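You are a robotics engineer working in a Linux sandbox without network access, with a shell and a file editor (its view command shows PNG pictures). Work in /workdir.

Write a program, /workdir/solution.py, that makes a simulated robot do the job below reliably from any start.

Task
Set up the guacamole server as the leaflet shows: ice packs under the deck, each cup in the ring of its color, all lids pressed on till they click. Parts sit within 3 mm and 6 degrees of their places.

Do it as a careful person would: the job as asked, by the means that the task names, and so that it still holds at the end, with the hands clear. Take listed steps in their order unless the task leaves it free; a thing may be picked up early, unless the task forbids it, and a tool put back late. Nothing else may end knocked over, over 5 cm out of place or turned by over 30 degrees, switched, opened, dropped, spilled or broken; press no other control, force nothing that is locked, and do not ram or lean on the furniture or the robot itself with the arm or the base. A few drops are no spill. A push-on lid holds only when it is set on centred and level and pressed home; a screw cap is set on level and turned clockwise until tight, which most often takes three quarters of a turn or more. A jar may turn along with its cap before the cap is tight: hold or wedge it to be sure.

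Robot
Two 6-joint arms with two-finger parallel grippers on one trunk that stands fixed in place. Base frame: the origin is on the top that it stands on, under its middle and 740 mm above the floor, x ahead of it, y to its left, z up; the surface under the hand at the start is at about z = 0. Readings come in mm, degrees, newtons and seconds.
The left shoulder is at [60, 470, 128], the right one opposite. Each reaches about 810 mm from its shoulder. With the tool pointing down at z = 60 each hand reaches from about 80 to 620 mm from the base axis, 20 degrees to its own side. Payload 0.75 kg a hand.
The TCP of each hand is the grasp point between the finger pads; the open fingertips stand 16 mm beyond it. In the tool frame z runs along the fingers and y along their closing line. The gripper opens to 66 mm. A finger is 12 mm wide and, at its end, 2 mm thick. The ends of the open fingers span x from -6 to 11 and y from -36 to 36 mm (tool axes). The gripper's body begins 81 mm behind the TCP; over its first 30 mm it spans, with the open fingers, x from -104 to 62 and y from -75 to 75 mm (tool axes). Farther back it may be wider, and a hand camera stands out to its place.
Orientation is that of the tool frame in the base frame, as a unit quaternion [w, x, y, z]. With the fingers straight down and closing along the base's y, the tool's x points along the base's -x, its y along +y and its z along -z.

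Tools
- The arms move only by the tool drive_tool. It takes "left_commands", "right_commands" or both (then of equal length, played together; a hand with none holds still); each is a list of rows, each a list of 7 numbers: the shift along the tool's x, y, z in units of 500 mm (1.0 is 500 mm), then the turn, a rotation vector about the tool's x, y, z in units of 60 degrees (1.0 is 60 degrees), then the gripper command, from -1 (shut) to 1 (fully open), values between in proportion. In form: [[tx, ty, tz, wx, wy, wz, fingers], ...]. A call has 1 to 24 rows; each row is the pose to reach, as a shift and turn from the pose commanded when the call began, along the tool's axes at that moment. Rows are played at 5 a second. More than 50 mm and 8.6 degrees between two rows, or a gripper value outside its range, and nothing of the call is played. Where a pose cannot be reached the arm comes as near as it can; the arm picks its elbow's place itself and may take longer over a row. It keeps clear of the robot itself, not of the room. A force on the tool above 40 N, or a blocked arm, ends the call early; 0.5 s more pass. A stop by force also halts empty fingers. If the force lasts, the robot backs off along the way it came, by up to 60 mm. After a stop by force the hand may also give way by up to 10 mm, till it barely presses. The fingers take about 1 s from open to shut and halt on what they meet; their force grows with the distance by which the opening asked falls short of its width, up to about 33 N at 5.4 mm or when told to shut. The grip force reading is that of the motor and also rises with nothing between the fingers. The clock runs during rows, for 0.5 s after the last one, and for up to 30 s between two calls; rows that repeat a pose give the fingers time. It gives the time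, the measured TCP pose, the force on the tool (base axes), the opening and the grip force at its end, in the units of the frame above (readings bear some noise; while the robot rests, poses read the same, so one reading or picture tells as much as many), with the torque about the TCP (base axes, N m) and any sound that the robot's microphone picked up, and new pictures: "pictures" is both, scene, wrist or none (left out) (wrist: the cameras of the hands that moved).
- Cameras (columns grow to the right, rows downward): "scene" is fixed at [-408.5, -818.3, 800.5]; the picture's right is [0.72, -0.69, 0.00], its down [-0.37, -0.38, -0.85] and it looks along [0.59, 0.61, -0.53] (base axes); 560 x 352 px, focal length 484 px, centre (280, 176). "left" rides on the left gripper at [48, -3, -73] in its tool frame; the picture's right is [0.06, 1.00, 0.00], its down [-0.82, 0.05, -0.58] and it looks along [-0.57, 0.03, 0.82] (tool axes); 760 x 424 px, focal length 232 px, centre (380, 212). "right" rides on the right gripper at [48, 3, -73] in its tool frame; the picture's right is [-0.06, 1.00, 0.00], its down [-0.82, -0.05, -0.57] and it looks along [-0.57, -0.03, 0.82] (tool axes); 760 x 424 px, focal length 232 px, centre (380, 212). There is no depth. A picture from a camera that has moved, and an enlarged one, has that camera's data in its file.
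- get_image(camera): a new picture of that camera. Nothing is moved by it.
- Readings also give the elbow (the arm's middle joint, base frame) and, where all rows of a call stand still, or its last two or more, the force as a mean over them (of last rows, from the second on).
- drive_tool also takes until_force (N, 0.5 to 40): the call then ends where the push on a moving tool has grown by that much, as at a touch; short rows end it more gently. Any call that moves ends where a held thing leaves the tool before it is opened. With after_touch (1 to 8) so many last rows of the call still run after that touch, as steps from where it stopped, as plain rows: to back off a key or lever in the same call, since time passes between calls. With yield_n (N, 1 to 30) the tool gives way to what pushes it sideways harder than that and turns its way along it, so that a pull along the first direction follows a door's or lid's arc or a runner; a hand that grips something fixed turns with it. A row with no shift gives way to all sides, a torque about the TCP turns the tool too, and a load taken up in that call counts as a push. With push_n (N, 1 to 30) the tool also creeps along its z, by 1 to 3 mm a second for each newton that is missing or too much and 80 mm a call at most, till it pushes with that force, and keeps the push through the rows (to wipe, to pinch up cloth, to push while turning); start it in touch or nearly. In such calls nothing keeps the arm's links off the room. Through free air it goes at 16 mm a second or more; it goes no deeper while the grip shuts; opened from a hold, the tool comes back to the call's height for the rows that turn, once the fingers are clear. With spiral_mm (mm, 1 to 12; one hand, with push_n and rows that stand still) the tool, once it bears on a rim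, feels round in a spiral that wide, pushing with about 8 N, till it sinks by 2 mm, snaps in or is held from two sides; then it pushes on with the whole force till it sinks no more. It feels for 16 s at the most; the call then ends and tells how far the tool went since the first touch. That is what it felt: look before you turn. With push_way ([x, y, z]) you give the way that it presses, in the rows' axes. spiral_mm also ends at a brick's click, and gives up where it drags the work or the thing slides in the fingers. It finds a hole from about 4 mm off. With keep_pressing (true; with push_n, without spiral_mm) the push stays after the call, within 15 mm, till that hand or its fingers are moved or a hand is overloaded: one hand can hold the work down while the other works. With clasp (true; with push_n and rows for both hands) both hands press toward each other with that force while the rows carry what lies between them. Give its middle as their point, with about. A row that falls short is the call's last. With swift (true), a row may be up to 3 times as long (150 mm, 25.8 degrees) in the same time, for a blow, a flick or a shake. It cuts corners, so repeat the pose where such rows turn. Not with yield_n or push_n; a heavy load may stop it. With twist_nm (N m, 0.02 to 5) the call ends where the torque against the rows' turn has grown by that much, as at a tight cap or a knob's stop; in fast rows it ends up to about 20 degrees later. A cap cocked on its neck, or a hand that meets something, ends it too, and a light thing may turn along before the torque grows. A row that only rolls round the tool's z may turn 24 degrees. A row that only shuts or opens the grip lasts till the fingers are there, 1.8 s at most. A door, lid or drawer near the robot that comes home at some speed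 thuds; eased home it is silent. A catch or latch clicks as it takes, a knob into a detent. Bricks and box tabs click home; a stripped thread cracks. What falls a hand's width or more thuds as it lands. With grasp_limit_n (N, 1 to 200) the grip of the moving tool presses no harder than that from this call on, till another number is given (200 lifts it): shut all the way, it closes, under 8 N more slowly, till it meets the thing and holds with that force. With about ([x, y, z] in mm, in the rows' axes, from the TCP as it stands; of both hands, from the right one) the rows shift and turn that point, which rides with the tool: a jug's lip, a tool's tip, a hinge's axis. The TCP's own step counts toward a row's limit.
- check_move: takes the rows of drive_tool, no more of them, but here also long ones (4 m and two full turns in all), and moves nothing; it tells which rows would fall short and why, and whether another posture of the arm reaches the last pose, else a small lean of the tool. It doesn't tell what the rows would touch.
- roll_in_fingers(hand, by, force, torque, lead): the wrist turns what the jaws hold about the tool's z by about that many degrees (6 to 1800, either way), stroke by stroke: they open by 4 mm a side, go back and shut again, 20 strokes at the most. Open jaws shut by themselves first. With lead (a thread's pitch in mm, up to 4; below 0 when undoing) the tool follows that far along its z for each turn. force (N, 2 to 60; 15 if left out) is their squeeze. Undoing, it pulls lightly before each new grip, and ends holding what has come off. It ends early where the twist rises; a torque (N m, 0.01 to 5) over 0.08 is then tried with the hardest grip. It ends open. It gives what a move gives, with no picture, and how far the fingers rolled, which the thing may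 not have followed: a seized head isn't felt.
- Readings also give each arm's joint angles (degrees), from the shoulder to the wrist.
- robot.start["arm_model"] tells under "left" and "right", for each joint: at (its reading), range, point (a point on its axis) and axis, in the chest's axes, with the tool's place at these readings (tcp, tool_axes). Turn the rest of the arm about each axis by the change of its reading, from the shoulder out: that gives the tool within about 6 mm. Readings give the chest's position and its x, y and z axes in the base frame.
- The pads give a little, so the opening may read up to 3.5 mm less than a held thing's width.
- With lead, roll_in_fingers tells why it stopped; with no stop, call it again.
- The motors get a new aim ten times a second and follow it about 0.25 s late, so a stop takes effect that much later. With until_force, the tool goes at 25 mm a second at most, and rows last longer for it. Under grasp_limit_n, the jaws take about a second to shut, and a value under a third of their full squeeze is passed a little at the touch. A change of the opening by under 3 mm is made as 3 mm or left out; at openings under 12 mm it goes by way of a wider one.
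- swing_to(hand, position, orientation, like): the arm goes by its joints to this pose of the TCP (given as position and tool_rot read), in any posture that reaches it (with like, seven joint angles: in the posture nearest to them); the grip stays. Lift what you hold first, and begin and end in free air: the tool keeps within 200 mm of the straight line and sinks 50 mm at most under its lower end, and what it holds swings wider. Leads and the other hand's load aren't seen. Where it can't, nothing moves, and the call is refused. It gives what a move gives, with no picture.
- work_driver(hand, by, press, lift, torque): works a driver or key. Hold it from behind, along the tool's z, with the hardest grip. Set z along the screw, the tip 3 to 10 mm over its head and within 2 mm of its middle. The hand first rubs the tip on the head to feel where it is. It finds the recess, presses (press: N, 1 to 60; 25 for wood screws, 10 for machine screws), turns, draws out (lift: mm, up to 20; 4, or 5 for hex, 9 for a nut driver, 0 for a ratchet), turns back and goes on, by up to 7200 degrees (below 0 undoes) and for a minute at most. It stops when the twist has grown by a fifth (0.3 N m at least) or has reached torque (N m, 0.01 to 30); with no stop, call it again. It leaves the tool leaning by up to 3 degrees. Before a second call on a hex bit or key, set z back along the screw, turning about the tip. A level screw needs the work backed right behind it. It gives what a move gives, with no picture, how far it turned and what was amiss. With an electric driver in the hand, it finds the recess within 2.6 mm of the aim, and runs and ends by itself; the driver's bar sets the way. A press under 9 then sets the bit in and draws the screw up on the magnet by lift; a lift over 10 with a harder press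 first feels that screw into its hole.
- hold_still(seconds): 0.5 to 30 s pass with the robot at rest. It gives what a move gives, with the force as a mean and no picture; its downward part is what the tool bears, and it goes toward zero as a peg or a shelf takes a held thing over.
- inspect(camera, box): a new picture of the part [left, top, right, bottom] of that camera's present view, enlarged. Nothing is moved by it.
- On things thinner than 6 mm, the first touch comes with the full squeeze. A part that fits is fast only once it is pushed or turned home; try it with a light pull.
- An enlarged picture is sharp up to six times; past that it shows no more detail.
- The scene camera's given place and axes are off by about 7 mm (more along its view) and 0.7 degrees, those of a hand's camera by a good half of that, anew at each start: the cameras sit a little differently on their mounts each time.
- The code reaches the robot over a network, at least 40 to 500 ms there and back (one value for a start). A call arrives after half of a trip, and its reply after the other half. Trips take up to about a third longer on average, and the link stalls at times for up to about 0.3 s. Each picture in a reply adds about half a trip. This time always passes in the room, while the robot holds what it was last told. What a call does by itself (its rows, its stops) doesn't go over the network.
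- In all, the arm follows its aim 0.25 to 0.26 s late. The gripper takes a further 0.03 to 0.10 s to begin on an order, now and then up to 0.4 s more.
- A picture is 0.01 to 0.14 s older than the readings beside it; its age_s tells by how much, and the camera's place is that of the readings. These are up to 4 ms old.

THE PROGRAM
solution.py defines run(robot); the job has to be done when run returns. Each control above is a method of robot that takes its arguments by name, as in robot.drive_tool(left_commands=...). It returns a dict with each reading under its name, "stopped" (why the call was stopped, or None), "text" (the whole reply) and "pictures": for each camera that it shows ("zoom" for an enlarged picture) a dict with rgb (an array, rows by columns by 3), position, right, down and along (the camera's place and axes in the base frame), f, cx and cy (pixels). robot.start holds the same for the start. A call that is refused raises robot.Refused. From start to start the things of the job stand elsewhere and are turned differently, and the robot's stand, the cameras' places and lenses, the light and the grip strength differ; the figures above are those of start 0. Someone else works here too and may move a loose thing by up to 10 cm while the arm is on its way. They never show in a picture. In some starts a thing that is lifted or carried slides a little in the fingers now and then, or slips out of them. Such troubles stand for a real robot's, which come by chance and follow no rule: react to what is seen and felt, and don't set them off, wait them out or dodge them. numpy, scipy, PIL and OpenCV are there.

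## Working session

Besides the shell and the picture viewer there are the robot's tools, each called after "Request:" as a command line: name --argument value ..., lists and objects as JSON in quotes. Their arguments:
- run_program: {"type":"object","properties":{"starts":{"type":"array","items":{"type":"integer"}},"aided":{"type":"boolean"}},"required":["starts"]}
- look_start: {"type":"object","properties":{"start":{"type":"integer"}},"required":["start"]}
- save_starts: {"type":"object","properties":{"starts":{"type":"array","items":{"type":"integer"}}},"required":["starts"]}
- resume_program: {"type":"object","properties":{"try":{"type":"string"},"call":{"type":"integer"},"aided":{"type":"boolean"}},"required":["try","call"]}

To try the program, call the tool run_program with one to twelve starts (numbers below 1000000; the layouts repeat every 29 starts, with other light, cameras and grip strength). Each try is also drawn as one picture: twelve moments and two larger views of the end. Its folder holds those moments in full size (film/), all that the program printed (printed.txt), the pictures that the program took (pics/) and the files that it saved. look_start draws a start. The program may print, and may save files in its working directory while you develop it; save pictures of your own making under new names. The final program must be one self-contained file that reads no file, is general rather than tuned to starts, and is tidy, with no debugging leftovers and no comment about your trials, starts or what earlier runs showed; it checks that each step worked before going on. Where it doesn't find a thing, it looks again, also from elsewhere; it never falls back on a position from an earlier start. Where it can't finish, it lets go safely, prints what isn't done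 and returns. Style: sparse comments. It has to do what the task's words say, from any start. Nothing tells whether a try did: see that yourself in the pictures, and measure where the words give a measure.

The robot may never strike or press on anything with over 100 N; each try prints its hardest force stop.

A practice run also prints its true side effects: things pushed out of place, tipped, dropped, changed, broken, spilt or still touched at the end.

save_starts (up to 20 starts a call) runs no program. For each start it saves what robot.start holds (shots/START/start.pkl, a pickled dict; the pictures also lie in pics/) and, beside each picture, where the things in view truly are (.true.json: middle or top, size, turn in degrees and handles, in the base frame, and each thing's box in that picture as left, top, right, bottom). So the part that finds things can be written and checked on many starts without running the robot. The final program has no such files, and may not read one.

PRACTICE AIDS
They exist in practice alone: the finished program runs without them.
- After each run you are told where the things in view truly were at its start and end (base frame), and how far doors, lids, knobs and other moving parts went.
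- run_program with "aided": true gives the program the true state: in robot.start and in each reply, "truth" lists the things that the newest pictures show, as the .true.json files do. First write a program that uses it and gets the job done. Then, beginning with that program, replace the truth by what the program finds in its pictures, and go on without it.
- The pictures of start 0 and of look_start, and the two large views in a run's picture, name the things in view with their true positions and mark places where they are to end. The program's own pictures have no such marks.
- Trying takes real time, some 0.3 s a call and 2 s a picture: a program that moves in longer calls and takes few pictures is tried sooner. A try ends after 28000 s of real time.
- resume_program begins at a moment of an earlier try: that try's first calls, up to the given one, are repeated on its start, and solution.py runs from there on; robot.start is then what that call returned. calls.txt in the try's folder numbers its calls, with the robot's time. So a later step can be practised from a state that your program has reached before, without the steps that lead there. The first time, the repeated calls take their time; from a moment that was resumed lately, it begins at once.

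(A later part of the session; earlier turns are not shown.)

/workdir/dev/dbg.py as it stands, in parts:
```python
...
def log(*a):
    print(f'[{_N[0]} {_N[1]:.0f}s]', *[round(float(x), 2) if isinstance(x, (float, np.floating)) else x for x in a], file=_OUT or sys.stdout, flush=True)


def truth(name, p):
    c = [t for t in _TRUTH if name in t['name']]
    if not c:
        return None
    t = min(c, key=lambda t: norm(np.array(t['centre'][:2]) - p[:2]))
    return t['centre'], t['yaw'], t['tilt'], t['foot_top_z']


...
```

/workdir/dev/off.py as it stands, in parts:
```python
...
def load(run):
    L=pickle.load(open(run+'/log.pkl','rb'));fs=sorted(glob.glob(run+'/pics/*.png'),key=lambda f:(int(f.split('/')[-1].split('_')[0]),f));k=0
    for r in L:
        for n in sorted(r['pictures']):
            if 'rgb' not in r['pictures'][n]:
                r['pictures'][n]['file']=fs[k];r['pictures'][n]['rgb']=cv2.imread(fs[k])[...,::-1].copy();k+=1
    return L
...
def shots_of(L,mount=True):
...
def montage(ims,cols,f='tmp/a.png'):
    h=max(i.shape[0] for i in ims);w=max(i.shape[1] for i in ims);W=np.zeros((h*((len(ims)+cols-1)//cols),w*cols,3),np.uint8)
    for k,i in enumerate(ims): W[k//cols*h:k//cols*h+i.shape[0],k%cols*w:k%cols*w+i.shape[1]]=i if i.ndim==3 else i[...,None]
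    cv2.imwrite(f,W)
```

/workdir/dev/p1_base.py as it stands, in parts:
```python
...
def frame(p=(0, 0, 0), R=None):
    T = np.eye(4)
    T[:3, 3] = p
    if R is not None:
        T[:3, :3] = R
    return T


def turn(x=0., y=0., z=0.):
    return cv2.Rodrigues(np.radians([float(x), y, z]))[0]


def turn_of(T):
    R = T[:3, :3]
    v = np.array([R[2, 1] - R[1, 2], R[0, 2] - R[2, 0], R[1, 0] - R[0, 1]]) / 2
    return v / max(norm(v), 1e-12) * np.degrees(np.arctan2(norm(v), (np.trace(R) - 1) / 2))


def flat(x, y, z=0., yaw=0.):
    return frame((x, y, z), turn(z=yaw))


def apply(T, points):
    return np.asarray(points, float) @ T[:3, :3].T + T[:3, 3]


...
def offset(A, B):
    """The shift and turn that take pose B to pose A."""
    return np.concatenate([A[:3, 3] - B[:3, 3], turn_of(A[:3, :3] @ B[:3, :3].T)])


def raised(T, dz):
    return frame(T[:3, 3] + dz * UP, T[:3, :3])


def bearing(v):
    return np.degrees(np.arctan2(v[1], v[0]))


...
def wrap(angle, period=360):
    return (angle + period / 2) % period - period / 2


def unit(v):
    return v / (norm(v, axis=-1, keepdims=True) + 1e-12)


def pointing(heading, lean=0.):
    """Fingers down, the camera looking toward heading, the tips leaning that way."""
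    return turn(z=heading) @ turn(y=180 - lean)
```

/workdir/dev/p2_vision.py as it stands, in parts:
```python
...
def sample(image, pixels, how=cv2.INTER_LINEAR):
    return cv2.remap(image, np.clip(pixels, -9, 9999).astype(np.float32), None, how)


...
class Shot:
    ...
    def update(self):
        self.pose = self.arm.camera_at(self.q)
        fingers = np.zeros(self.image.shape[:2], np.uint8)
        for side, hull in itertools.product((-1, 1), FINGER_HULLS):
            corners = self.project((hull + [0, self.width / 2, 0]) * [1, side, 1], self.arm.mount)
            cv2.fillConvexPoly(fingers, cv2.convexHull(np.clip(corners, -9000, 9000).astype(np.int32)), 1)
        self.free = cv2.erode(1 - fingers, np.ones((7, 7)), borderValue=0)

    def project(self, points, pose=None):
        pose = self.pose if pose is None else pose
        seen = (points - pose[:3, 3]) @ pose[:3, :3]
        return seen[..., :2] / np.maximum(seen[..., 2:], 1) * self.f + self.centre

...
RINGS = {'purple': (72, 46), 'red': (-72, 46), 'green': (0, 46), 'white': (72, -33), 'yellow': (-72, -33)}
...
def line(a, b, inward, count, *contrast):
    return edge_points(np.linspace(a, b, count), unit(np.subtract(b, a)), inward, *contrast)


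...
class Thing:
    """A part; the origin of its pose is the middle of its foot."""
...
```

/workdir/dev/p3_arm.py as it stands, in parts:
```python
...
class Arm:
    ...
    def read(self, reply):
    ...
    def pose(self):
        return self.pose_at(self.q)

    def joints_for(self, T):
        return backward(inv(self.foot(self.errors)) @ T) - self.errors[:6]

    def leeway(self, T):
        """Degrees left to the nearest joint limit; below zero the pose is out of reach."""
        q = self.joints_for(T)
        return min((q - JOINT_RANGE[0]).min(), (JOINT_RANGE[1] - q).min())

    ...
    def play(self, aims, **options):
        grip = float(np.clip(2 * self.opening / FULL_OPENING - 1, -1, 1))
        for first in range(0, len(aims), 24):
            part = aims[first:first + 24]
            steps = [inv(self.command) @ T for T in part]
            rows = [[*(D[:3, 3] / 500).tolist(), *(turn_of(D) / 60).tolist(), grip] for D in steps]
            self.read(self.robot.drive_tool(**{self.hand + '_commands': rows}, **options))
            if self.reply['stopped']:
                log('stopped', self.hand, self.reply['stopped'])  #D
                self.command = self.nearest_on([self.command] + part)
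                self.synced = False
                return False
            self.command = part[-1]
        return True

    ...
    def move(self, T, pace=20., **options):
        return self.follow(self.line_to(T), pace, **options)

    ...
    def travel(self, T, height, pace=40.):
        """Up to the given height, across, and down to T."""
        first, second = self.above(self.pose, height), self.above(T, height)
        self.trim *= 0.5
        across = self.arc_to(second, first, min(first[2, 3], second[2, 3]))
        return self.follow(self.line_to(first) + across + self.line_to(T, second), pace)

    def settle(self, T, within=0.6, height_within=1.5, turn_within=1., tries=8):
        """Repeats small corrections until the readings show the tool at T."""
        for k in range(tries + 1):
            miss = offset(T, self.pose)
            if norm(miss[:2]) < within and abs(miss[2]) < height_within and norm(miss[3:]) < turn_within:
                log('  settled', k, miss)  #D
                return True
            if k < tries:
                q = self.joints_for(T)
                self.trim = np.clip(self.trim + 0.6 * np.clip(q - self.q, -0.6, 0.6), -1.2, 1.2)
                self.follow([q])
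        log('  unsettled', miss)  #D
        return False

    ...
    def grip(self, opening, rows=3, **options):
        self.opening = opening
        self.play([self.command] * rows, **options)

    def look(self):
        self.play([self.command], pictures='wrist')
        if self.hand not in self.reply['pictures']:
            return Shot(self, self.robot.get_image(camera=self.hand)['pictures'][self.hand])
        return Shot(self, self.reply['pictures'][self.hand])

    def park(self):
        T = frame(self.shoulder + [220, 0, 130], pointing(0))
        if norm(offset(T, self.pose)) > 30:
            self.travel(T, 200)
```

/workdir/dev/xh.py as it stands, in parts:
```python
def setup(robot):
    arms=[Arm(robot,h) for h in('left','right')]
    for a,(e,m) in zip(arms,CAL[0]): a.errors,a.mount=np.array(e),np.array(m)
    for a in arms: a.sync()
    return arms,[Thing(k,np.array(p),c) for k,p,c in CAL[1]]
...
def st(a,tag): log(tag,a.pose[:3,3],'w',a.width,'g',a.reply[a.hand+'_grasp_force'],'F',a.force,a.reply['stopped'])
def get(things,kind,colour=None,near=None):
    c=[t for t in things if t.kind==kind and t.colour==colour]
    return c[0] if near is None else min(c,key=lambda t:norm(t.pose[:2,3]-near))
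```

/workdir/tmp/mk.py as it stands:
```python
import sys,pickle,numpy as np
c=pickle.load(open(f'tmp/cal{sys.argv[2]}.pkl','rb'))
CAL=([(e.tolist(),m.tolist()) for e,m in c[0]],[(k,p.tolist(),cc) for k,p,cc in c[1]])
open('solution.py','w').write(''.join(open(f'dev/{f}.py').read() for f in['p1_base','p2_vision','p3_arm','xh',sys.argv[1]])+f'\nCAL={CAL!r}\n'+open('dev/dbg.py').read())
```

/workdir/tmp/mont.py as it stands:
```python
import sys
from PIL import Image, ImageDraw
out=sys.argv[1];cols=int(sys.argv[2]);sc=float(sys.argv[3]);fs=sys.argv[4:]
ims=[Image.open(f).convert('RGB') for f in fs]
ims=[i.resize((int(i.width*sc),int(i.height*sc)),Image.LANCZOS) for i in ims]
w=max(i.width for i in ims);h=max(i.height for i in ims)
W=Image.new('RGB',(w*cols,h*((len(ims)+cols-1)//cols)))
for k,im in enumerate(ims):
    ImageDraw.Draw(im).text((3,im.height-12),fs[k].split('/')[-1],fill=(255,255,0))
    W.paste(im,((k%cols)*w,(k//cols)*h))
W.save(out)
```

```bash
cd /workdir && cat runs/011_start1/log.txt; ls runs/011_start1/pics/*.png | xargs -n1 basename | tr '\n' ' '; rm -f tmp/a.png tmp/b.png; python tmp/mont.py tmp/a.png 3 0.8 $(ls runs/011_start1/pics/*zoom*.png); python tmp/mont.py tmp/b.png 4 0.6 $(ls runs/011_start1/pics/*.png | grep -v zoom | tail -n +4)
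```

```text
[5 5s] zoom cup side
[8 9s] zoom cup top
[11 12s] zoom lid top
[14 17s] zoom lid side
[18 24s]   settled 2 [ 0.07 -0.37  0.63 -0.15 -0.01 -0.13]
[20 27s] lid grip [ 487.4  -251.73   23.16] w 62.4 g 30.4 F [-7.  -4.6  1.4] None
[24 31s] zoom lid in hand
[28 38s] zoom lid profile
[30 40s] zoom lid under
[32 44s]   settled 0 [-0.2   0.27 -1.12 -0.02  0.2   0.21]
[38 52s]   settled 3 [-0.06  0.12 -0.09 -0.04 -0.05  0.08]
[40 54s]   settled 1 [-0.21 -0.05 -0.27 -0.15  0.01  0.05]
[42 58s] cup grip 8 [ 335.05 -282.14   40.29] w 55.9 g 5.9 F [-0.5 -2.5  4.2] None
[44 60s] cup grip 15 [ 335.05 -282.05   40.19] w 55.8 g 14.7 F [-0.9 -1.1  4.9] None
[48 64s] zoom cup profile
[49 66s] cup grip full [ 330.19 -129.43  133.83] w 55.4 g 30.3 F [-0.9 -2.2  0. ] None
[52 70s]   settled 1 [ 0.02 -0.44 -0.56 -0.03  0.    0.05]
[58 78s] zoom tub
[61 84s] zoom handle
[67 90s]   settled 5 [-0.2   0.09  0.27 -0.15 -0.06 -0.14]
[69 93s] deck grip [273.7  332.77  31.74] w 11.6 g 31.2 F [-5.5  2.9  0.5] None
[72 97s] deck up [272.58 333.1  139.61] w 11.6 g 31.0 F [ 1.6 -0.1 -8.8] None
[75 102s] zoom deck side
[76 102s] zoom deck side
[78 104s] zoom deck under
[82 112s] cpu 1.32
000_left.png 000_right.png 000_scene.png 004_right.png 006_zoom.png 008_right.png 009_zoom.png 012_right.png 013_zoom.png 016_right.png 017_zoom.png 023_right.png 025_right.png 028_right.png 029_zoom.png 033_left.png 034_zoom.png 037_zoom.png 050_right.png 053_right.png 056_right.png 058_left.png 059_zoom.png 067_right.png 070_left.png 071_zoom.png 074_left.png 075_zoom.png 083_left.png 085_left.png 088_left.png 091_right.png 092_zoom.png 093_zoom.png 095_zoom.png 100_left.png 
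```

View /workdir/tmp/a.png

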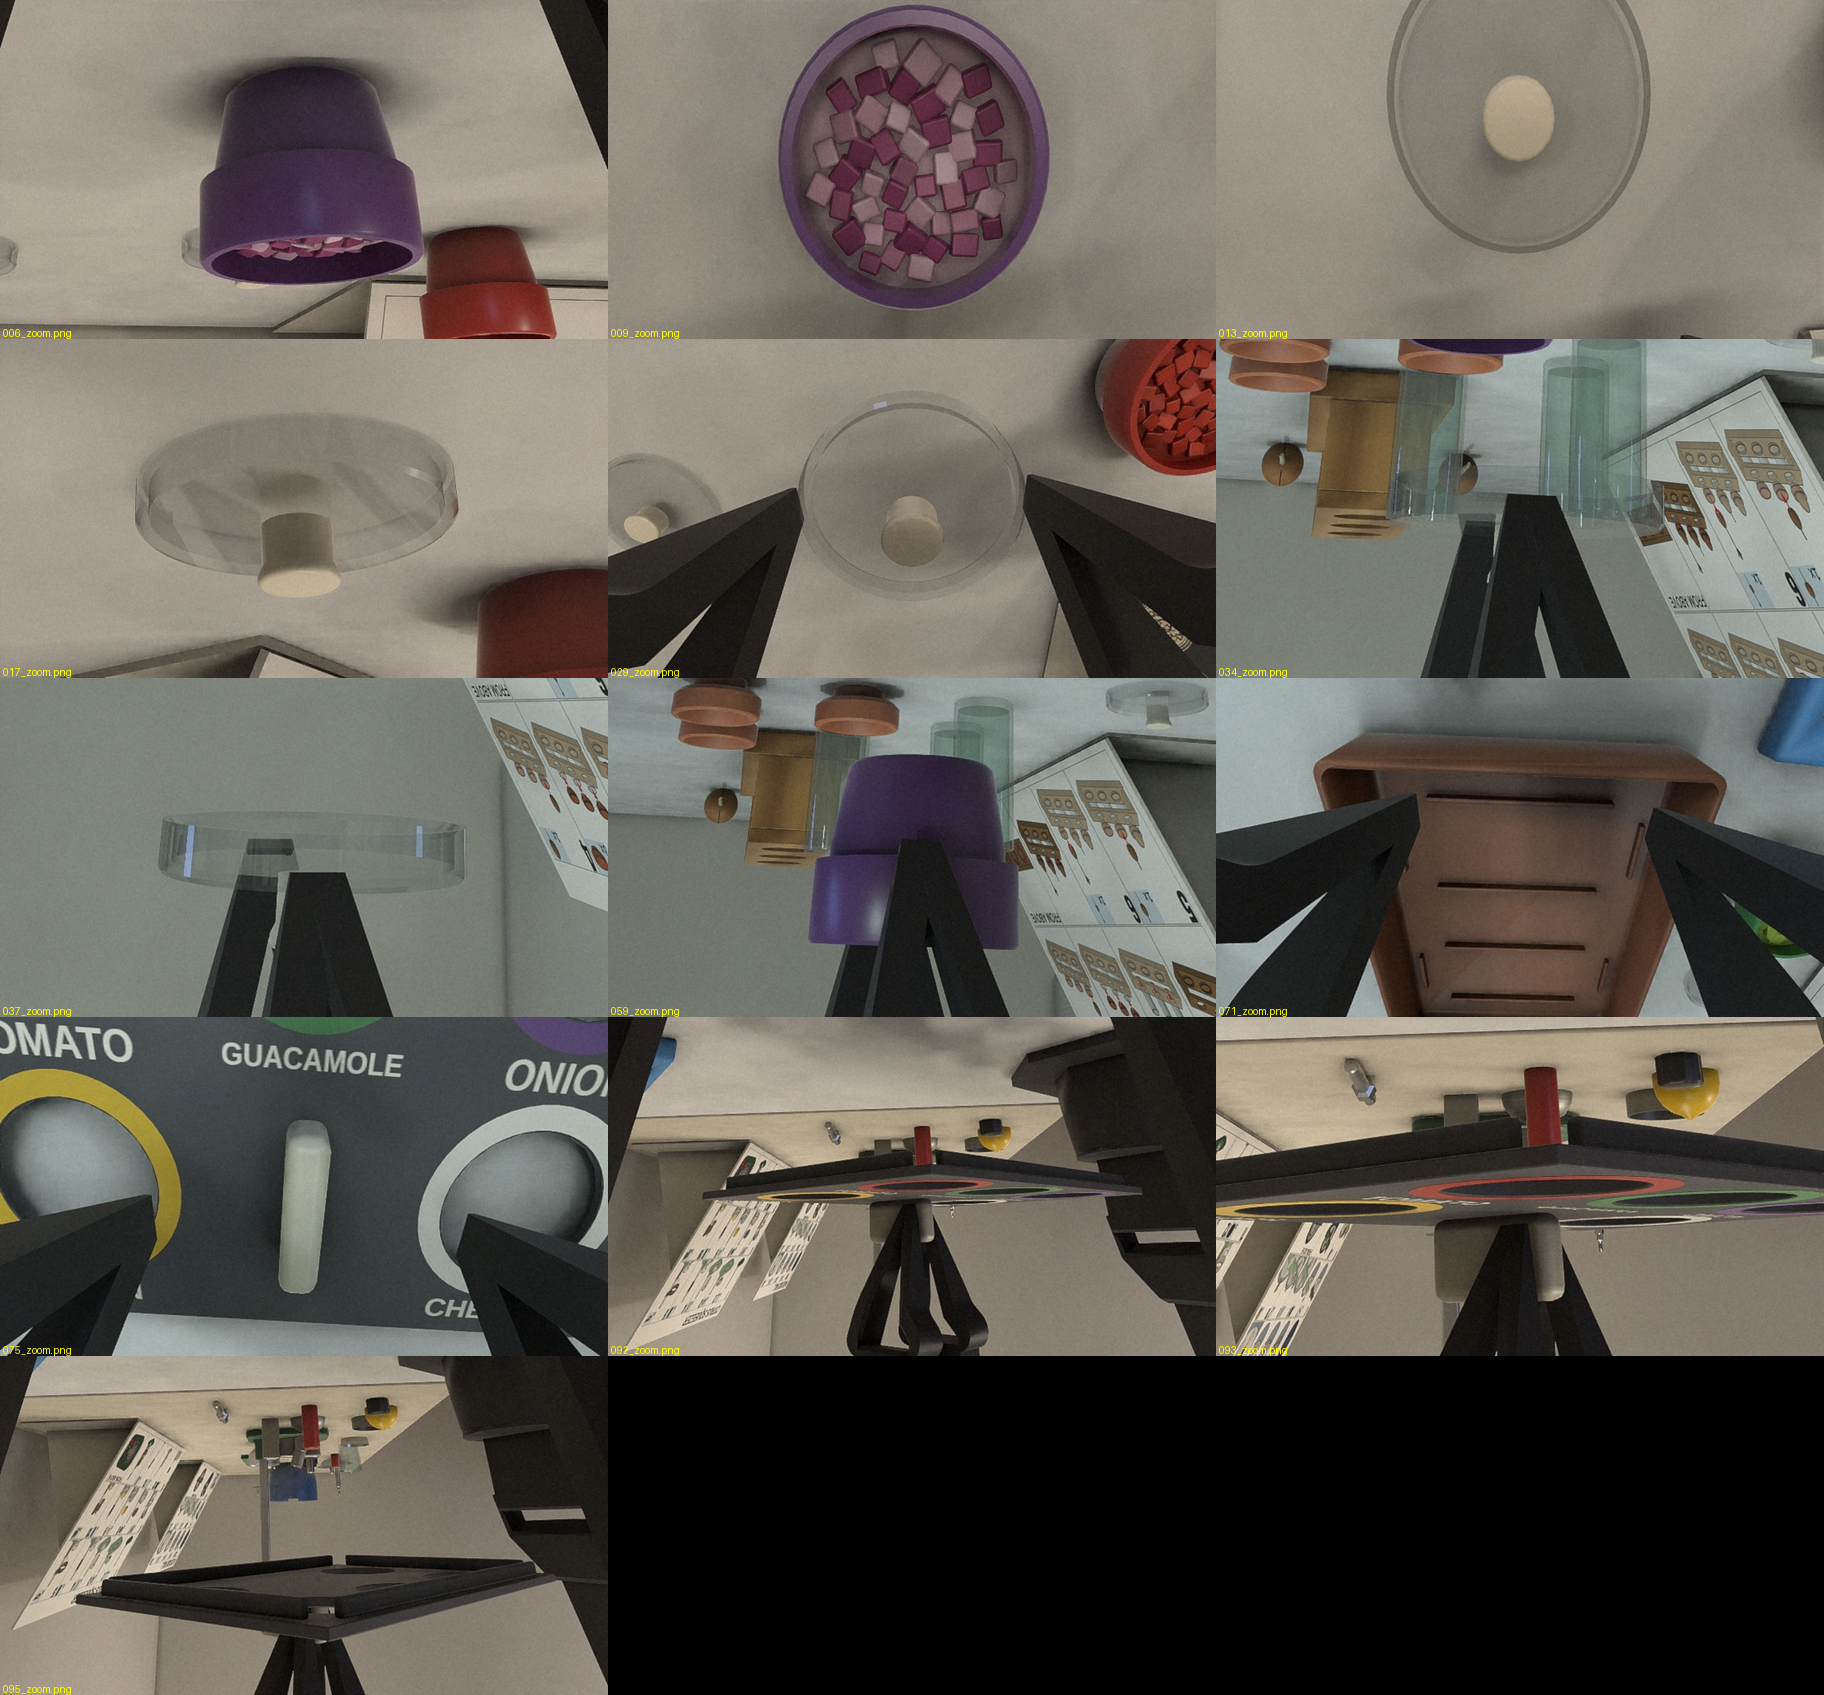

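View /workdir/tmp/b.png

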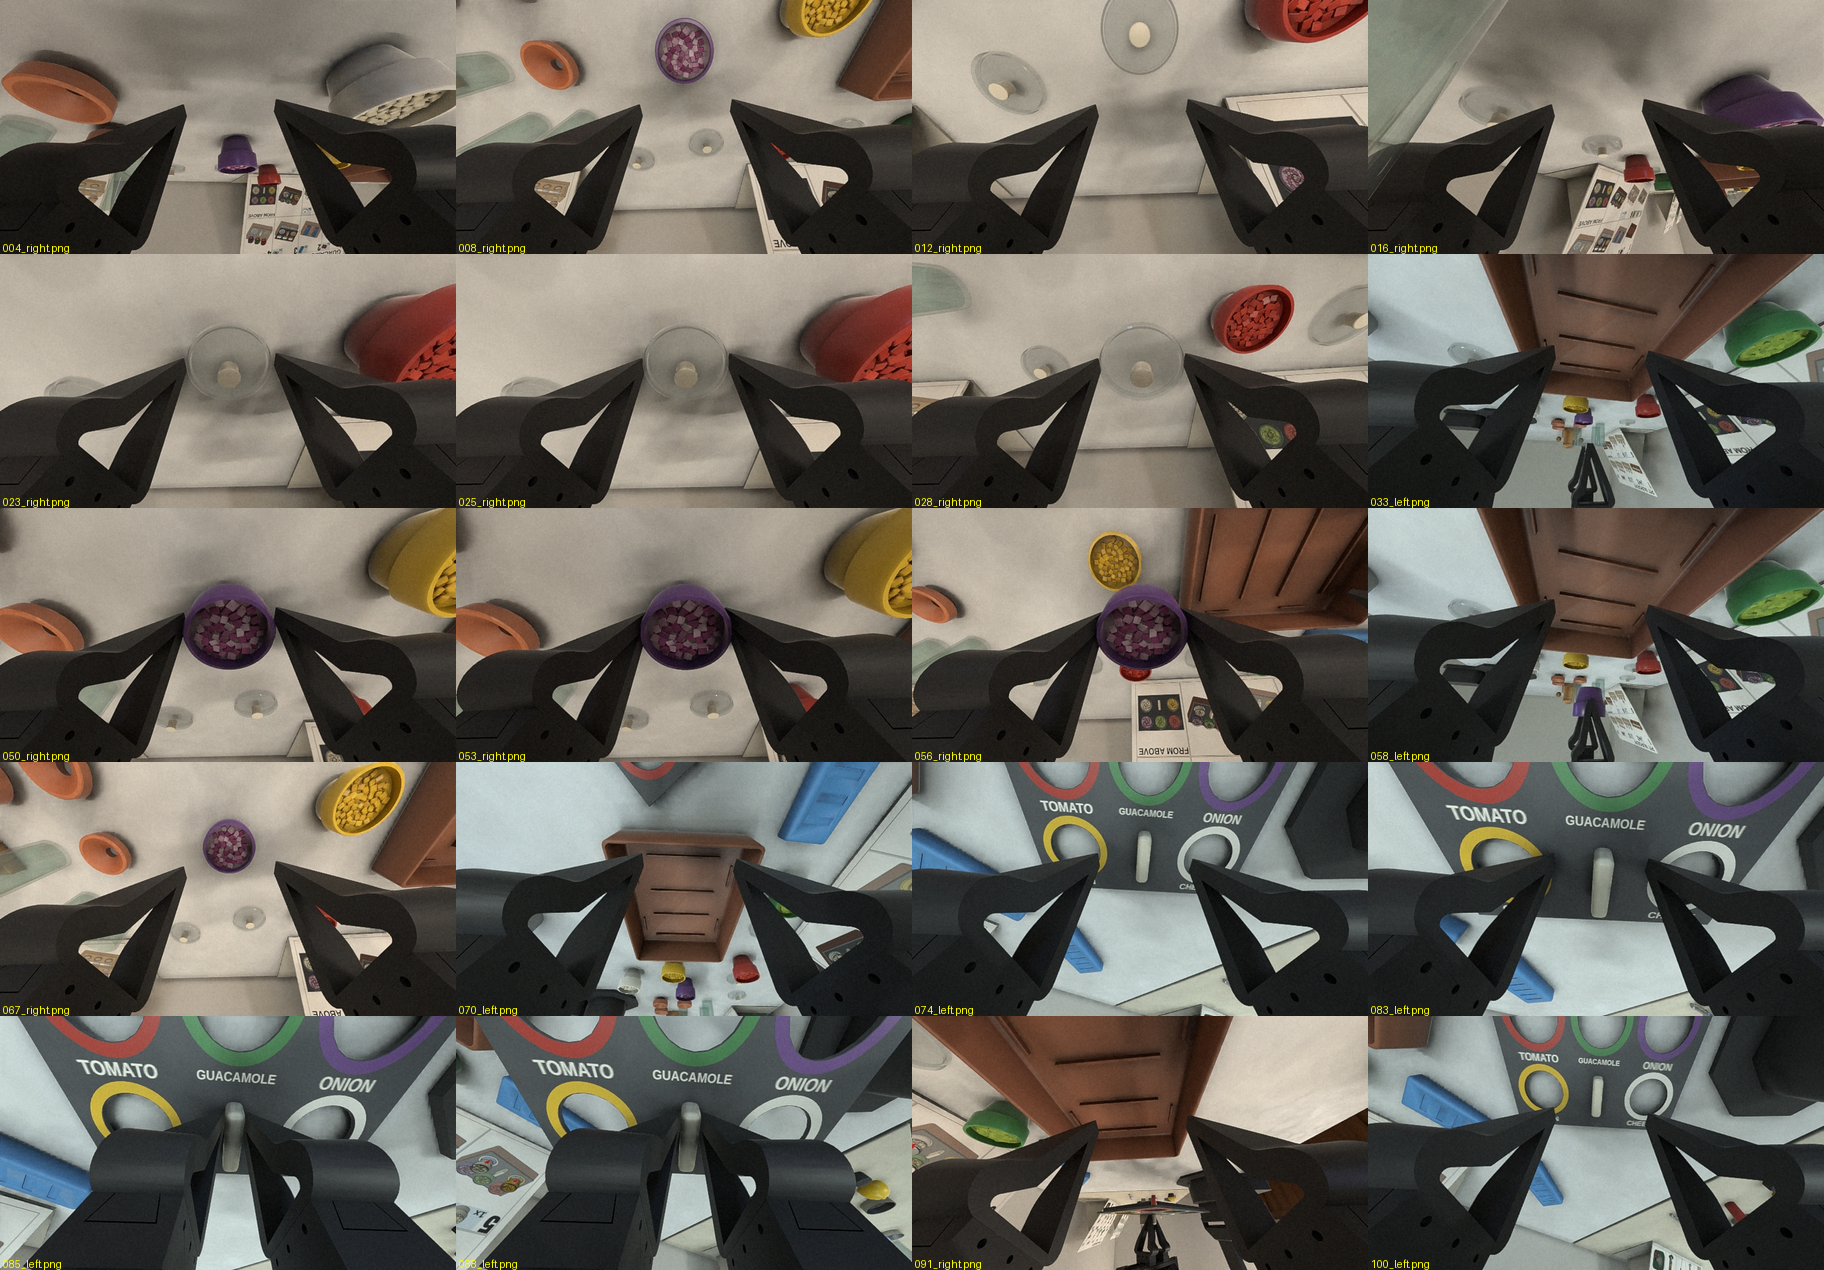

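```bash
cd /workdir && cat >> dev/off.py <<'E'
def with_cal(run,st):
    L=load(run);arms,shots=shots_of(L,False);c=pickle.load(open(f'tmp/cal{st}.pkl','rb'))
    for a,(e,m) in zip(arms,c[0]): a.errors,a.mount=e,m
    for s in shots:
        s.update();r=L[s.i]['pictures'];s.name=(r.get('zoom') or r[s.arm.hand])['file'].split('/')[-1][:-4]
    return L,arms,{s.name:s for s in shots},[Thing(*t) for t in c[1]]
def ray(s,u): return unit(s.pose[:3,:3]@np.append((np.array(u)-s.centre)/s.f,1))
def at_z(s,u,z): d=ray(s,u);return s.pose[:3,3]+d*(z-s.pose[2,3])/d[2]
E
cat > tmp/t2.py <<'E'
exec(open('dev/off.py').read())
from scipy.optimize import least_squares
L,arms,S,things=with_cal('runs/011_start1',1)
def rz(s,u,c):
    d=ray(s,u);e=s.pose[:3,3];t=(c[:2]-e[:2])@d[:2]/(d[:2]@d[:2]);p=e+t*d;return np.cross(np.append(unit(d[:2]),0),np.append(p[:2]-c[:2],0))[2],p[2]
s=S['006_zoom'];im=s.image;m=(im[...,2]-im[...,1])>3
for y in range(100,340,12):
    x=np.where(m[y,200:560])[0]+200
    a,b=rz(s,(x[0]-.5,y),np.array([335,-283])),rz(s,(x[-1]+.5,y),np.array([335,-283]));print(y,np.array([abs(a[0]-b[0])/2,(a[1]+b[1])/2]))
s=S['009_zoom'];c=at_z(s,((780+1049)/2/.8-760,157/.8),46)
print('cup top',c,[norm(at_z(s,(x/.8-760,157/.8),46)-c) for x in(780,794,1035,1049)])
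s=S['013_zoom'];print('lid',[at_z(s,(x/.8-1520,95/.8),9) for x in(1387,1394,1644,1651)],[at_z(s,(x/.8-1520,118/.8),20) for x in(1483,1554)])
s=S['017_zoom'];c=np.array([488,-252])
for n,u in dict(l0=(136,484),l1=(135,515),r0=(457,478),r1=(458,508),k0=(262,521),k1=(262,565),k2=(258,577),k3=(258,585),K0=(332,521),K1=(335,563),K2=(342,578),K3=(341,585)).items(): print(n,np.array(rz(s,(u[0]/.8,u[1]/.8-424),c)))
deck=[t for t in things if t.kind=='deck'][0];s=S['075_zoom']
for u,z in(((286,1148),34),((331,1152),34),((279,1288),34),((319,1290),34),((306,1121),12),((308,1148),34),((298,1294),34)): print('handle',apply(inv(deck.pose),at_z(s,(u[0]/.8,u[1]/.8-424*3),z)))
tub=[t for t in things if t.kind=='tub'][0]
def top(s,T,z,ext=(125,95),k=4):
    g=np.stack(np.meshgrid(np.arange(-ext[0],ext[0],1/k),-np.arange(-ext[1],ext[1],1/k)),-1);P=apply(T,np.dstack([g,0*g[...,0]+z]));return sample(s.rgb,s.project(P),cv2.INTER_CUBIC)[...,::-1].copy()
ims=[]
for n in('071_zoom','033_left','091_right'):
    im=cv2.convertScaleAbs(top(S[n],tub.pose,4,k=3),alpha=1.8)
    for x in(-82,-30,30,82): cv2.line(im,((x+125)*3,90),((x+125)*3,480),(0,255,0),1)
    for y in(-65,65): cv2.line(im,(100,(y+95)*3),(650,(y+95)*3),(0,255,0),1)
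    ims.append(im);print(n,apply(inv(tub.pose),S[n].pose[:3,3]))
ims.append(cv2.convertScaleAbs(cv2.resize(S['095_zoom'].rgb[230:370,80:270,::-1],None,fx=4,fy=4),alpha=2.5))
montage(ims,2)
E
rm -f tmp/a.png;python tmp/t2.py
```

```text
100 [16.65 -3.2 ]
112 [18.36 -0.14]
124 [19.9   2.97]
136 [20.65  5.96]
148 [21.4   8.88]
160 [21.91 11.78]
172 [22.43 14.6 ]
184 [23.25 17.42]
196 [23.53 20.18]
208 [25.36 23.1 ]
220 [27.41 25.87]
232 [27.98 28.48]
244 [28.12 31.07]
256 [28.16 33.61]
268 [28.19 36.12]
280 [28.22 38.61]
292 [28.35 41.06]
304 [28.29 43.47]
316 [28.22 45.85]
328 [27.09 48.1 ]
cup top [ 332.02 -282.56   46.  ] [28.093947028280283, 25.16788706767591, 25.137234469300683, 28.055758070213027]
lid [array([ 482.03, -283.13,    9.  ]), array([ 482.14, -281.47,    9.  ]), array([ 486.03, -222.45,    9.  ]), array([ 486.14, -220.8 ,    9.  ])] [array([ 487.81, -260.17,   20.  ]), array([ 488.85, -244.4 ,   20.  ])]
l0 [-33.38   2.09]
l1 [-33.36   8.59]
r0 [30.15  3.22]
r1 [29.65  9.37]
k0 [-8.52  8.88]
k1 [-8.74 17.88]
k2 [-9.57 20.27]
k3 [-9.6  21.84]
K0 [5.21 9.38]
K1 [ 5.31 17.96]
K2 [ 6.47 21.01]
K3 [ 6.19 22.37]
handle [ -5.71 -10.91  34.  ]
handle [  6.05 -11.16  34.  ]
handle [ -5.48 -53.76  34.  ]
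handle [  7.05 -53.63  34.  ]
handle [-0.3  -8.94 12.  ]
handle [ -0.01 -10.54  34.  ]
handle [  0.6  -55.57  34.  ]
071_zoom [-157.28   -2.32  187.94]
033_left [-103.56  -26.68  141.24]
091_right [ 96.95 -33.34 143.61]
```

View /workdir/tmp/a.png

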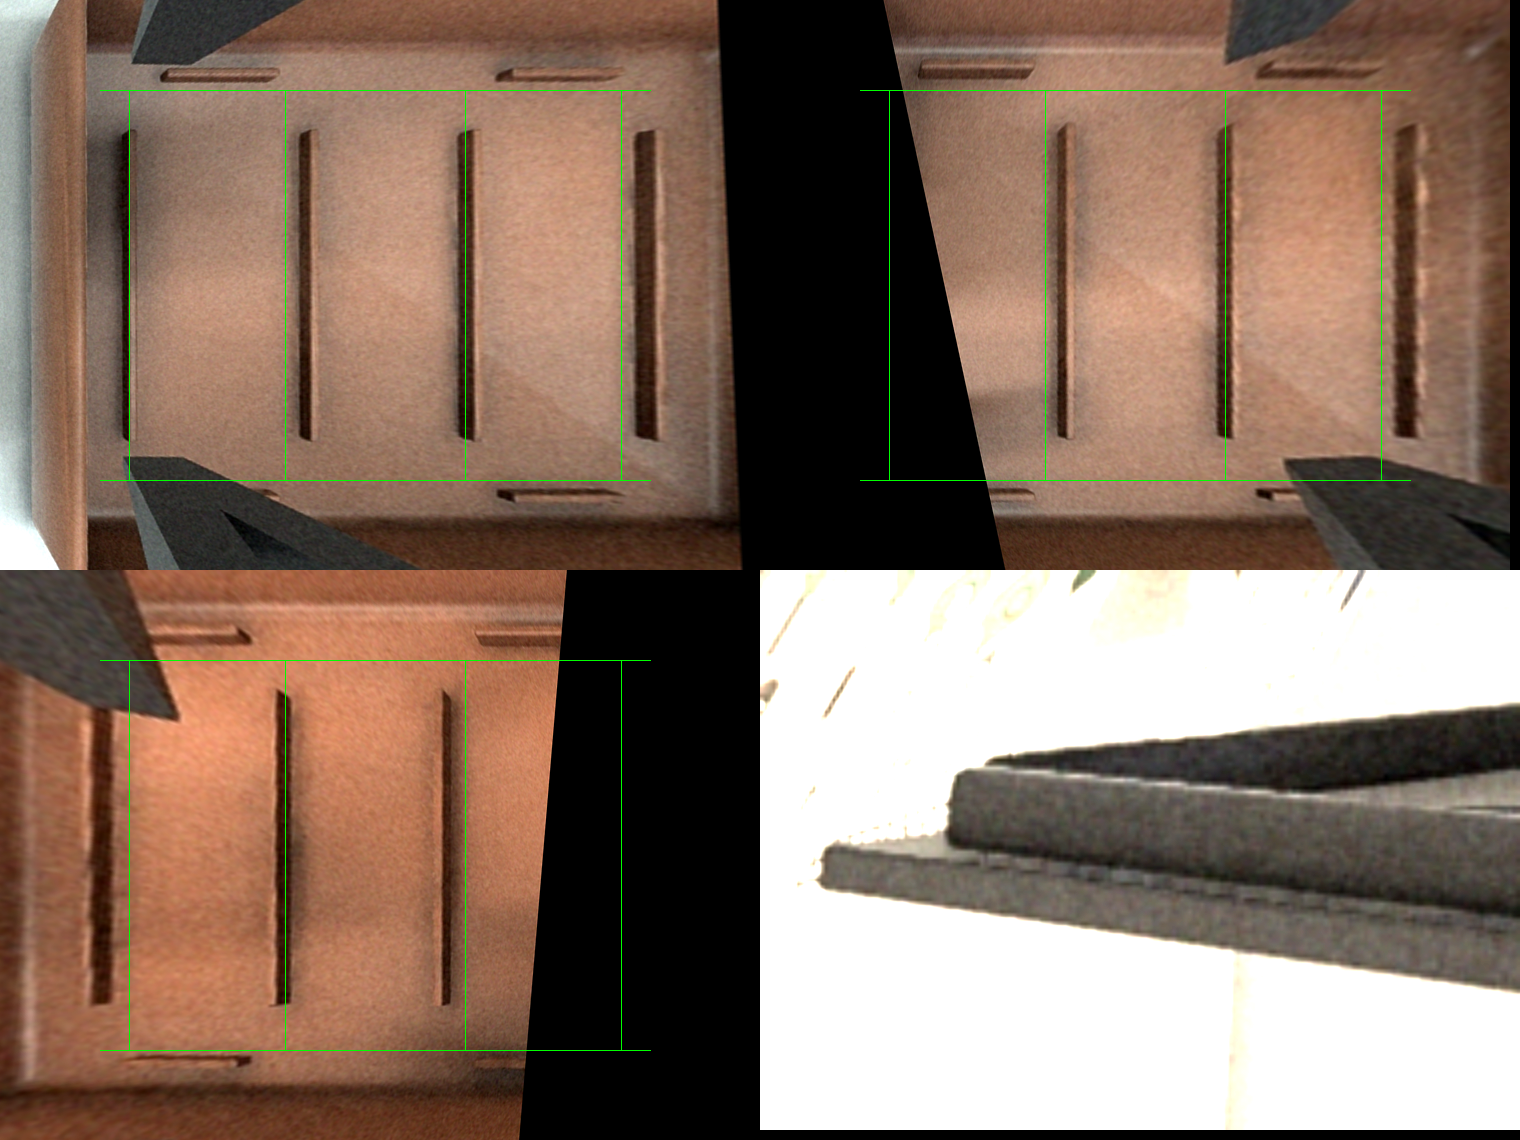

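```bash
cd /workdir && cat > dev/x3.py <<'E'
def gp(p,tipz,hd,lean):
    R=pointing(hd,lean);low=min((R@[x,0,16])[2] for x in(-6,8.5));c=R@[1.5,0,10]
    return frame((p[0]-c[0],p[1]-c[1],p[2]+tipz-low),R)
def pick(a,G,op=66):
    a.opening=op;a.travel(raised(G,35),140);a.move(raised(G,20));a.settle(raised(G,20),1);a.move(G);a.settle(G,.8,.8);a.grip(0,6);st(a,'gripped');return a.pose
def put(a,P,hover,over,name,op):
    a.travel(raised(P,hover+25),150);a.look();a.move(raised(P,hover));a.settle(raised(P,hover),.5,1.5,.4);a.look();st(a,'hover')
    a.move(raised(P,-over),5);st(a,'down');log('  rel',offset(a.pose,P));a.look();log(truth(name,P[:3,3]))
    if name=='lid':
        for d in (5,8,11,14):
            a.move(raised(P,-d),3);st(a,f'press {d}');log('  rel',offset(a.pose,P))
            if 'click' in a.reply['text']: break
        a.look();log(truth(name,P[:3,3]));a.move(raised(P,-1),5)
    a.grip(op,3);a.move(raised(P,45));a.look();log('END',name,truth(name,P[:3,3]))
def run(robot):
    (L,R),things=setup(robot);R.park()
    tub=get(things,'tub');ty=bearing(tub.pose[:3,0])
    for pk,bx in zip([t for t in things if t.kind=='pack'],(55,-55)):
        p=pk.pose[:3,3];b=bearing(p-L.shoulder);G=gp(p,7,b+wrap(bearing(pk.pose[:3,1])-b,180),0)
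        H=inv(pk.pose)@pick(L,G);P=max((tub.pose@flat(bx,0,8,y)@H for y in(0,180)),key=L.leeway)
        P=min((tub.pose@flat(bx,0,8,y)@H for y in(0,180)),key=lambda T:abs(L.joints_for(T)[5]))
        put(L,P,9,4,'pack',62)
    deck=get(things,'deck');G=gp(apply(deck.pose,(0,-20,0)),15,bearing(deck.pose[:3,1])+180,0)
    G=max((gp(apply(deck.pose,(0,-20,0)),15,bearing(deck.pose[:3,1])+y,0) for y in(0,180)),key=lambda G:min(L.leeway(G),L.leeway(raised(tub.pose,42)@inv(deck.pose)@G)))
    H=inv(deck.pose)@pick(L,G,40);D=raised(tub.pose,42);put(L,D@H,12,3,'deck',40);L.park()
    for c,lean in(('purple',0),('red',30),('green',15),('white',0),('yellow',20)):
        cup=get(things,'cup',c);a=L if c=='green' else R
        if a is L:R.park();lean=0
        p=cup.pose[:3,3];H=inv(cup.pose)@pick(a,gp(p,30,bearing(p-a.shoulder),lean));t=apply(D,(*RINGS[c],12-26.5))
        P=frame(t,turn(z=bearing(t-a.shoulder)-bearing(p-a.shoulder))@cup.pose[:3,:3])@H;log('leeway',a.leeway(P),t);put(a,P,29,3,c,66)
        if a is L:L.park()
    for (c,lean),near in zip((('red',30),('yellow',20),('green',15),('purple',0),('white',0)),((479,-20),(488,-252),(523,-385),(127,-73),(64,-209))):
        lid=get(things,'lid',None,near);a=R
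        p=lid.pose[:3,3];H=inv(lid.pose)@pick(a,gp(p,10.5,bearing(p-a.shoulder),lean),40);t=apply(D,(*RINGS[c],12-26.5+39))
        P=frame(t,turn(z=bearing(t-a.shoulder)-bearing(p-a.shoulder))@lid.pose[:3,:3])@H;log('leeway',a.leeway(P),t);put(a,P,11,2,'lid',40)
    R.park();L.opening=66;L.travel(frame((320,60,170),pointing(-50)),170);L.look();L.park()
E
python tmp/mk.py x3 1
```

```text
(no output)
```

Request:
run_program --starts '[1]' --aided true

```text
start 1: the program ran to its end; ended at 34 s after 29 calls; force stops 0; side effects: none; picture: runs/012_start1/film.png
truly, at the start (base frame, mm): ice tub middle [310.0, 39.0, 25.0], turned -89.0 degrees; ice pack middle [508.0, 390.0, 10.0], turned 146.0 degrees; ice pack middle [454.0, 216.0, 10.0], turned -3.0 degrees; cup deck middle [257.0, 319.0, 18.0], turned 130.0 degrees; green cup middle [465.0, 78.0, 23.0], turned -112.0 degrees; red cup middle [469.0, -149.0, 23.0], turned -3.0 degrees; purple cup middle [335.0, -283.0, 23.0], turned -99.0 degrees; yellow cup middle [299.0, -158.0, 23.0], turned 25.0 degrees; white cup middle [185.0, -234.0, 23.0], turned -13.0 degrees; cup lid middle [127.0, -73.0, 11.0], turned -78.0 degrees; cup lid middle [523.0, -385.0, 11.0], turned 38.0 degrees; cup lid middle [64.0, -209.0, 11.0], turned 49.0 degrees; cup lid middle [479.0, -20.0, 11.0], turned -80.0 degrees; cup lid middle [488.0, -252.0, 11.0], turned -48.0 degrees; guacamole server leaflet middle [641.0, 47.0, 133.0], turned -89.0 degrees; pit collar middle [342.0, -443.0, 12.0], turned -90.0 degrees
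truly, at the end (base frame, mm): ice tub middle [310.0, 39.0, 25.0], turned -89.0 degrees; ice pack middle [311.0, -16.0, 16.0], turned 91.0 degrees; ice pack middle [454.0, 216.0, 10.0], turned -3.0 degrees; cup deck middle [257.0, 319.0, 18.0], turned 130.0 degrees; green cup middle [465.0, 78.0, 23.0], turned -112.0 degrees; red cup middle [469.0, -149.0, 23.0], turned -3.0 degrees; purple cup middle [335.0, -283.0, 23.0], turned -99.0 degrees; yellow cup middle [299.0, -158.0, 23.0], turned 25.0 degrees; white cup middle [185.0, -234.0, 23.0], turned -13.0 degrees; cup lid middle [127.0, -73.0, 11.0], turned -78.0 degrees; cup lid middle [523.0, -385.0, 11.0], turned 38.0 degrees; cup lid middle [64.0, -209.0, 11.0], turned 49.0 degrees; cup lid middle [479.0, -20.0, 11.0], turned -80.0 degrees; cup lid middle [488.0, -252.0, 11.0], turned -48.0 degrees; tall glass middle [342.0, -530.0, 45.0], turned -90.0 degrees; pit collar middle [254.0, -443.0, 12.0], turned -90.0 degrees
EXC                       ~~~~~~~~~~~~~~~~~~~^^^^^
           ~~~~~~~~~~~~^^
Refused: row 17 steps farther than a row can; nothing moved
```

```bash
cd /workdir && cat runs/012_start1/log.txt | cut -c1-200
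```

```text
[7 10s]   settled 2 [-0.5   0.76 -0.83 -0.05  0.05 -0.27]
[10 13s]   settled 2 [ 0.52  0.31 -0.46 -0.1  -0.27 -0.03]
[11 15s] gripped [508.81 390.83  23.66] w 51.3 g 30.1 F [-6.1  0.7 -1. ] None
[22 28s]   unsettled [ 0.38  1.05 -1.46  0.29  0.04 -0.07]
[23 28s] hover [311.85 -17.47  42.12] w 51.3 g 31.0 F [-3.3  7.1 -0.4] None
[24 30s] down [311.96 -16.68  29.36] w 51.3 g 30.9 F [-0.8  0.5  4.3] None
[24 30s]   rel [-0.27 -0.17 -2.3  -0.06  0.08  0.1 ]
[25 31s] ([311.0, -16.0, 16.0], 91.0, 0, [6.0, 26.0])
[28 34s] END pack ([311.0, -16.0, 16.0], 91.0, 0, [6.0, 26.0])
[28 34s] Traceback (most recent call last):
  File "solution.py", line 597, in run
    f(spy)
    ~^^^^^
  File "solution.py", line 532, in run
    H=inv(pk.pose)@pick(L,G);P=max((tub.pose@flat(bx,0,8,y)@H for y in(0,180)),key=L.leeway)
                   ~~~~^^^^^
  File "solution.py", line 517, in pick
    a.opening=op;a.travel(raised(G,35),140);a.move(raised(G,20));a.settle(raised(G,20),1);a.move(G);a.settle(G,.8,.8);a.grip(0,6);st(a,'gripped');return a.pose
                 ~~~~~~~~^^^^^^^^^^^^^^^^^^
  File "solution.py", line 454, in travel
    return self.follow(self.line_to(first) + across + self.line_to(T, second), pace)
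           ~~~~~~~~~~~^^^^^^^^^^^^^^^^^^^^^^^^^^^^^^^^^^^^^^^^^^^^^^^^^^^^^^^^^^^^^^
  File "solution.py", line 423, in follow
    return self.play(lead + aims, **options)
           ~~~~~~~~~^^^^^^^^^^^^^^^^^^^^^^^^
  File "solution.py", line 390, in play
    self.read(self.robot.drive_tool(**{self.hand + '_commands': rows}, **options))
              ~~~~~~~~~~~~~~~~~~~~~^^^^^^^^^^^^^^^^^^^^^^^^^^^^^^^^^^^^^^^^^^^^^^
  File "solution.py", line 589, in <lambda>
    return lambda **k: s._keep(name, k, getattr(s._r, name)(**k))
                                        ~~~~~~~~~~~~~~~~~~~^^^^^
           ~~~~~~~~~~~~^^
Refused: row 17 steps farther than a row can; nothing moved

[28 34s] cpu 0.62
```

```bash
cd /workdir && python - <<'E'
s=open('dev/p3_arm.py').read()
s=s.replace("""        for first in range(0, len(aims), 24):
            part = aims[first:first + 24]
            steps = [inv(self.command) @ T for T in part]
""","""        while aims:
            steps = [inv(self.command) @ T for T in aims[:24]]
            steps = list(itertools.takewhile(lambda D: norm(turn_of(D)) < 100, steps))
            part, aims = aims[:len(steps)], aims[len(steps):]
""")
s=s.replace("""            miss = offset(T, self.pose)
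            if norm""","""            miss = offset(T, self.pose)
            log('     miss', miss)  #D
            if norm""")
open('dev/p3_arm.py','w').write(s)
E
sed -i 's/flat(bx,0,8,y)/flat(bx,0,6,y)/g' dev/x3.py; python tmp/mk.py x3 1
```

```text
(no output)
```

Request:
run_program --starts '[1]' --aided true

```text
start 1: the program ran to its end; ended at 34 s after 29 calls; force stops 0; side effects: none; picture: runs/013_start1/film.png
truly, at the start (base frame, mm): ice tub middle [310.0, 39.0, 25.0], turned -89.0 degrees; ice pack middle [508.0, 390.0, 10.0], turned 146.0 degrees; ice pack middle [454.0, 216.0, 10.0], turned -3.0 degrees; cup deck middle [257.0, 319.0, 18.0], turned 130.0 degrees; green cup middle [465.0, 78.0, 23.0], turned -112.0 degrees; red cup middle [469.0, -149.0, 23.0], turned -3.0 degrees; purple cup middle [335.0, -283.0, 23.0], turned -99.0 degrees; yellow cup middle [299.0, -158.0, 23.0], turned 25.0 degrees; white cup middle [185.0, -234.0, 23.0], turned -13.0 degrees; cup lid middle [127.0, -73.0, 11.0], turned -78.0 degrees; cup lid middle [523.0, -385.0, 11.0], turned 38.0 degrees; cup lid middle [64.0, -209.0, 11.0], turned 49.0 degrees; cup lid middle [479.0, -20.0, 11.0], turned -80.0 degrees; cup lid middle [488.0, -252.0, 11.0], turned -48.0 degrees; guacamole server leaflet middle [641.0, 47.0, 133.0], turned -89.0 degrees; pit collar middle [342.0, -443.0, 12.0], turned -90.0 degrees
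truly, at the end (base frame, mm): ice tub middle [310.0, 39.0, 25.0], turned -89.0 degrees; ice pack middle [311.0, -17.0, 16.0], turned 91.0 degrees; ice pack middle [454.0, 216.0, 10.0], turned -3.0 degrees; cup deck middle [257.0, 319.0, 18.0], turned 130.0 degrees; green cup middle [465.0, 78.0, 23.0], turned -112.0 degrees; red cup middle [469.0, -149.0, 23.0], turned -3.0 degrees; purple cup middle [335.0, -283.0, 23.0], turned -99.0 degrees; yellow cup middle [299.0, -158.0, 23.0], turned 25.0 degrees; white cup middle [185.0, -234.0, 23.0], turned -13.0 degrees; cup lid middle [127.0, -73.0, 11.0], turned -78.0 degrees; cup lid middle [523.0, -385.0, 11.0], turned 38.0 degrees; cup lid middle [64.0, -209.0, 11.0], turned 49.0 degrees; cup lid middle [479.0, -20.0, 11.0], turned -80.0 degrees; cup lid middle [488.0, -252.0, 11.0], turned -48.0 degrees; tall glass middle [342.0, -530.0, 45.0], turned -90.0 degrees; pit collar middle [254.0, -443.0, 12.0], turned -90.0 degrees
EXC                       ~~~~~~~~~~~~~~~~~~~^^^^^
           ~~~~~~~~~~~~^^
Refused: row 17 steps farther than a row can; nothing moved
```

```bash
cd /workdir && grep -v miss runs/013_start1/log.txt | cut -c1-200
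```

```text
[7 10s]   settled 2 [-0.5   0.76 -0.83 -0.05  0.05 -0.27]
[10 13s]   settled 2 [ 0.52  0.31 -0.46 -0.1  -0.27 -0.03]
[11 15s] gripped [508.81 390.83  23.66] w 51.3 g 30.1 F [-6.1  0.7 -1. ] None
[22 27s]   unsettled [ 0.58  0.27 -1.75  0.17  0.05  0.06]
[23 28s] hover [311.75 -16.79  40.4 ] w 51.3 g 30.7 F [-8.3 14.9 -2.1] None
[24 30s] down [312.63 -17.8   29.64] w 51.3 g 30.2 F [ 1.3 -2.8  5.1] None
[24 30s]   rel [ 0.4  -1.29 -0.02 -0.41 -0.14  0.2 ]
[25 30s] ([311.0, -17.0, 16.0], 91.0, 0, [6.0, 26.0])
[28 34s] END pack ([311.0, -17.0, 16.0], 91.0, 0, [6.0, 26.0])
[28 34s] Traceback (most recent call last):
  File "solution.py", line 599, in run
    f(spy)
    ~^^^^^
  File "solution.py", line 534, in run
    H=inv(pk.pose)@pick(L,G);P=max((tub.pose@flat(bx,0,6,y)@H for y in(0,180)),key=L.leeway)
                   ~~~~^^^^^
  File "solution.py", line 519, in pick
    a.opening=op;a.travel(raised(G,35),140);a.move(raised(G,20));a.settle(raised(G,20),1);a.move(G);a.settle(G,.8,.8);a.grip(0,6);st(a,'gripped');return a.pose
                 ~~~~~~~~^^^^^^^^^^^^^^^^^^
  File "solution.py", line 455, in travel
    return self.follow(self.line_to(first) + across + self.line_to(T, second), pace)
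           ~~~~~~~~~~~^^^^^^^^^^^^^^^^^^^^^^^^^^^^^^^^^^^^^^^^^^^^^^^^^^^^^^^^^^^^^^
  File "solution.py", line 424, in follow
    return self.play(lead + aims, **options)
           ~~~~~~~~~^^^^^^^^^^^^^^^^^^^^^^^^
  File "solution.py", line 391, in play
    self.read(self.robot.drive_tool(**{self.hand + '_commands': rows}, **options))
              ~~~~~~~~~~~~~~~~~~~~~^^^^^^^^^^^^^^^^^^^^^^^^^^^^^^^^^^^^^^^^^^^^^^
  File "solution.py", line 591, in <lambda>
    return lambda **k: s._keep(name, k, getattr(s._r, name)(**k))
                                        ~~~~~~~~~~~~~~~~~~~^^^^^
           ~~~~~~~~~~~~^^
Refused: row 17 steps farther than a row can; nothing moved

[28 34s] cpu 0.56
```

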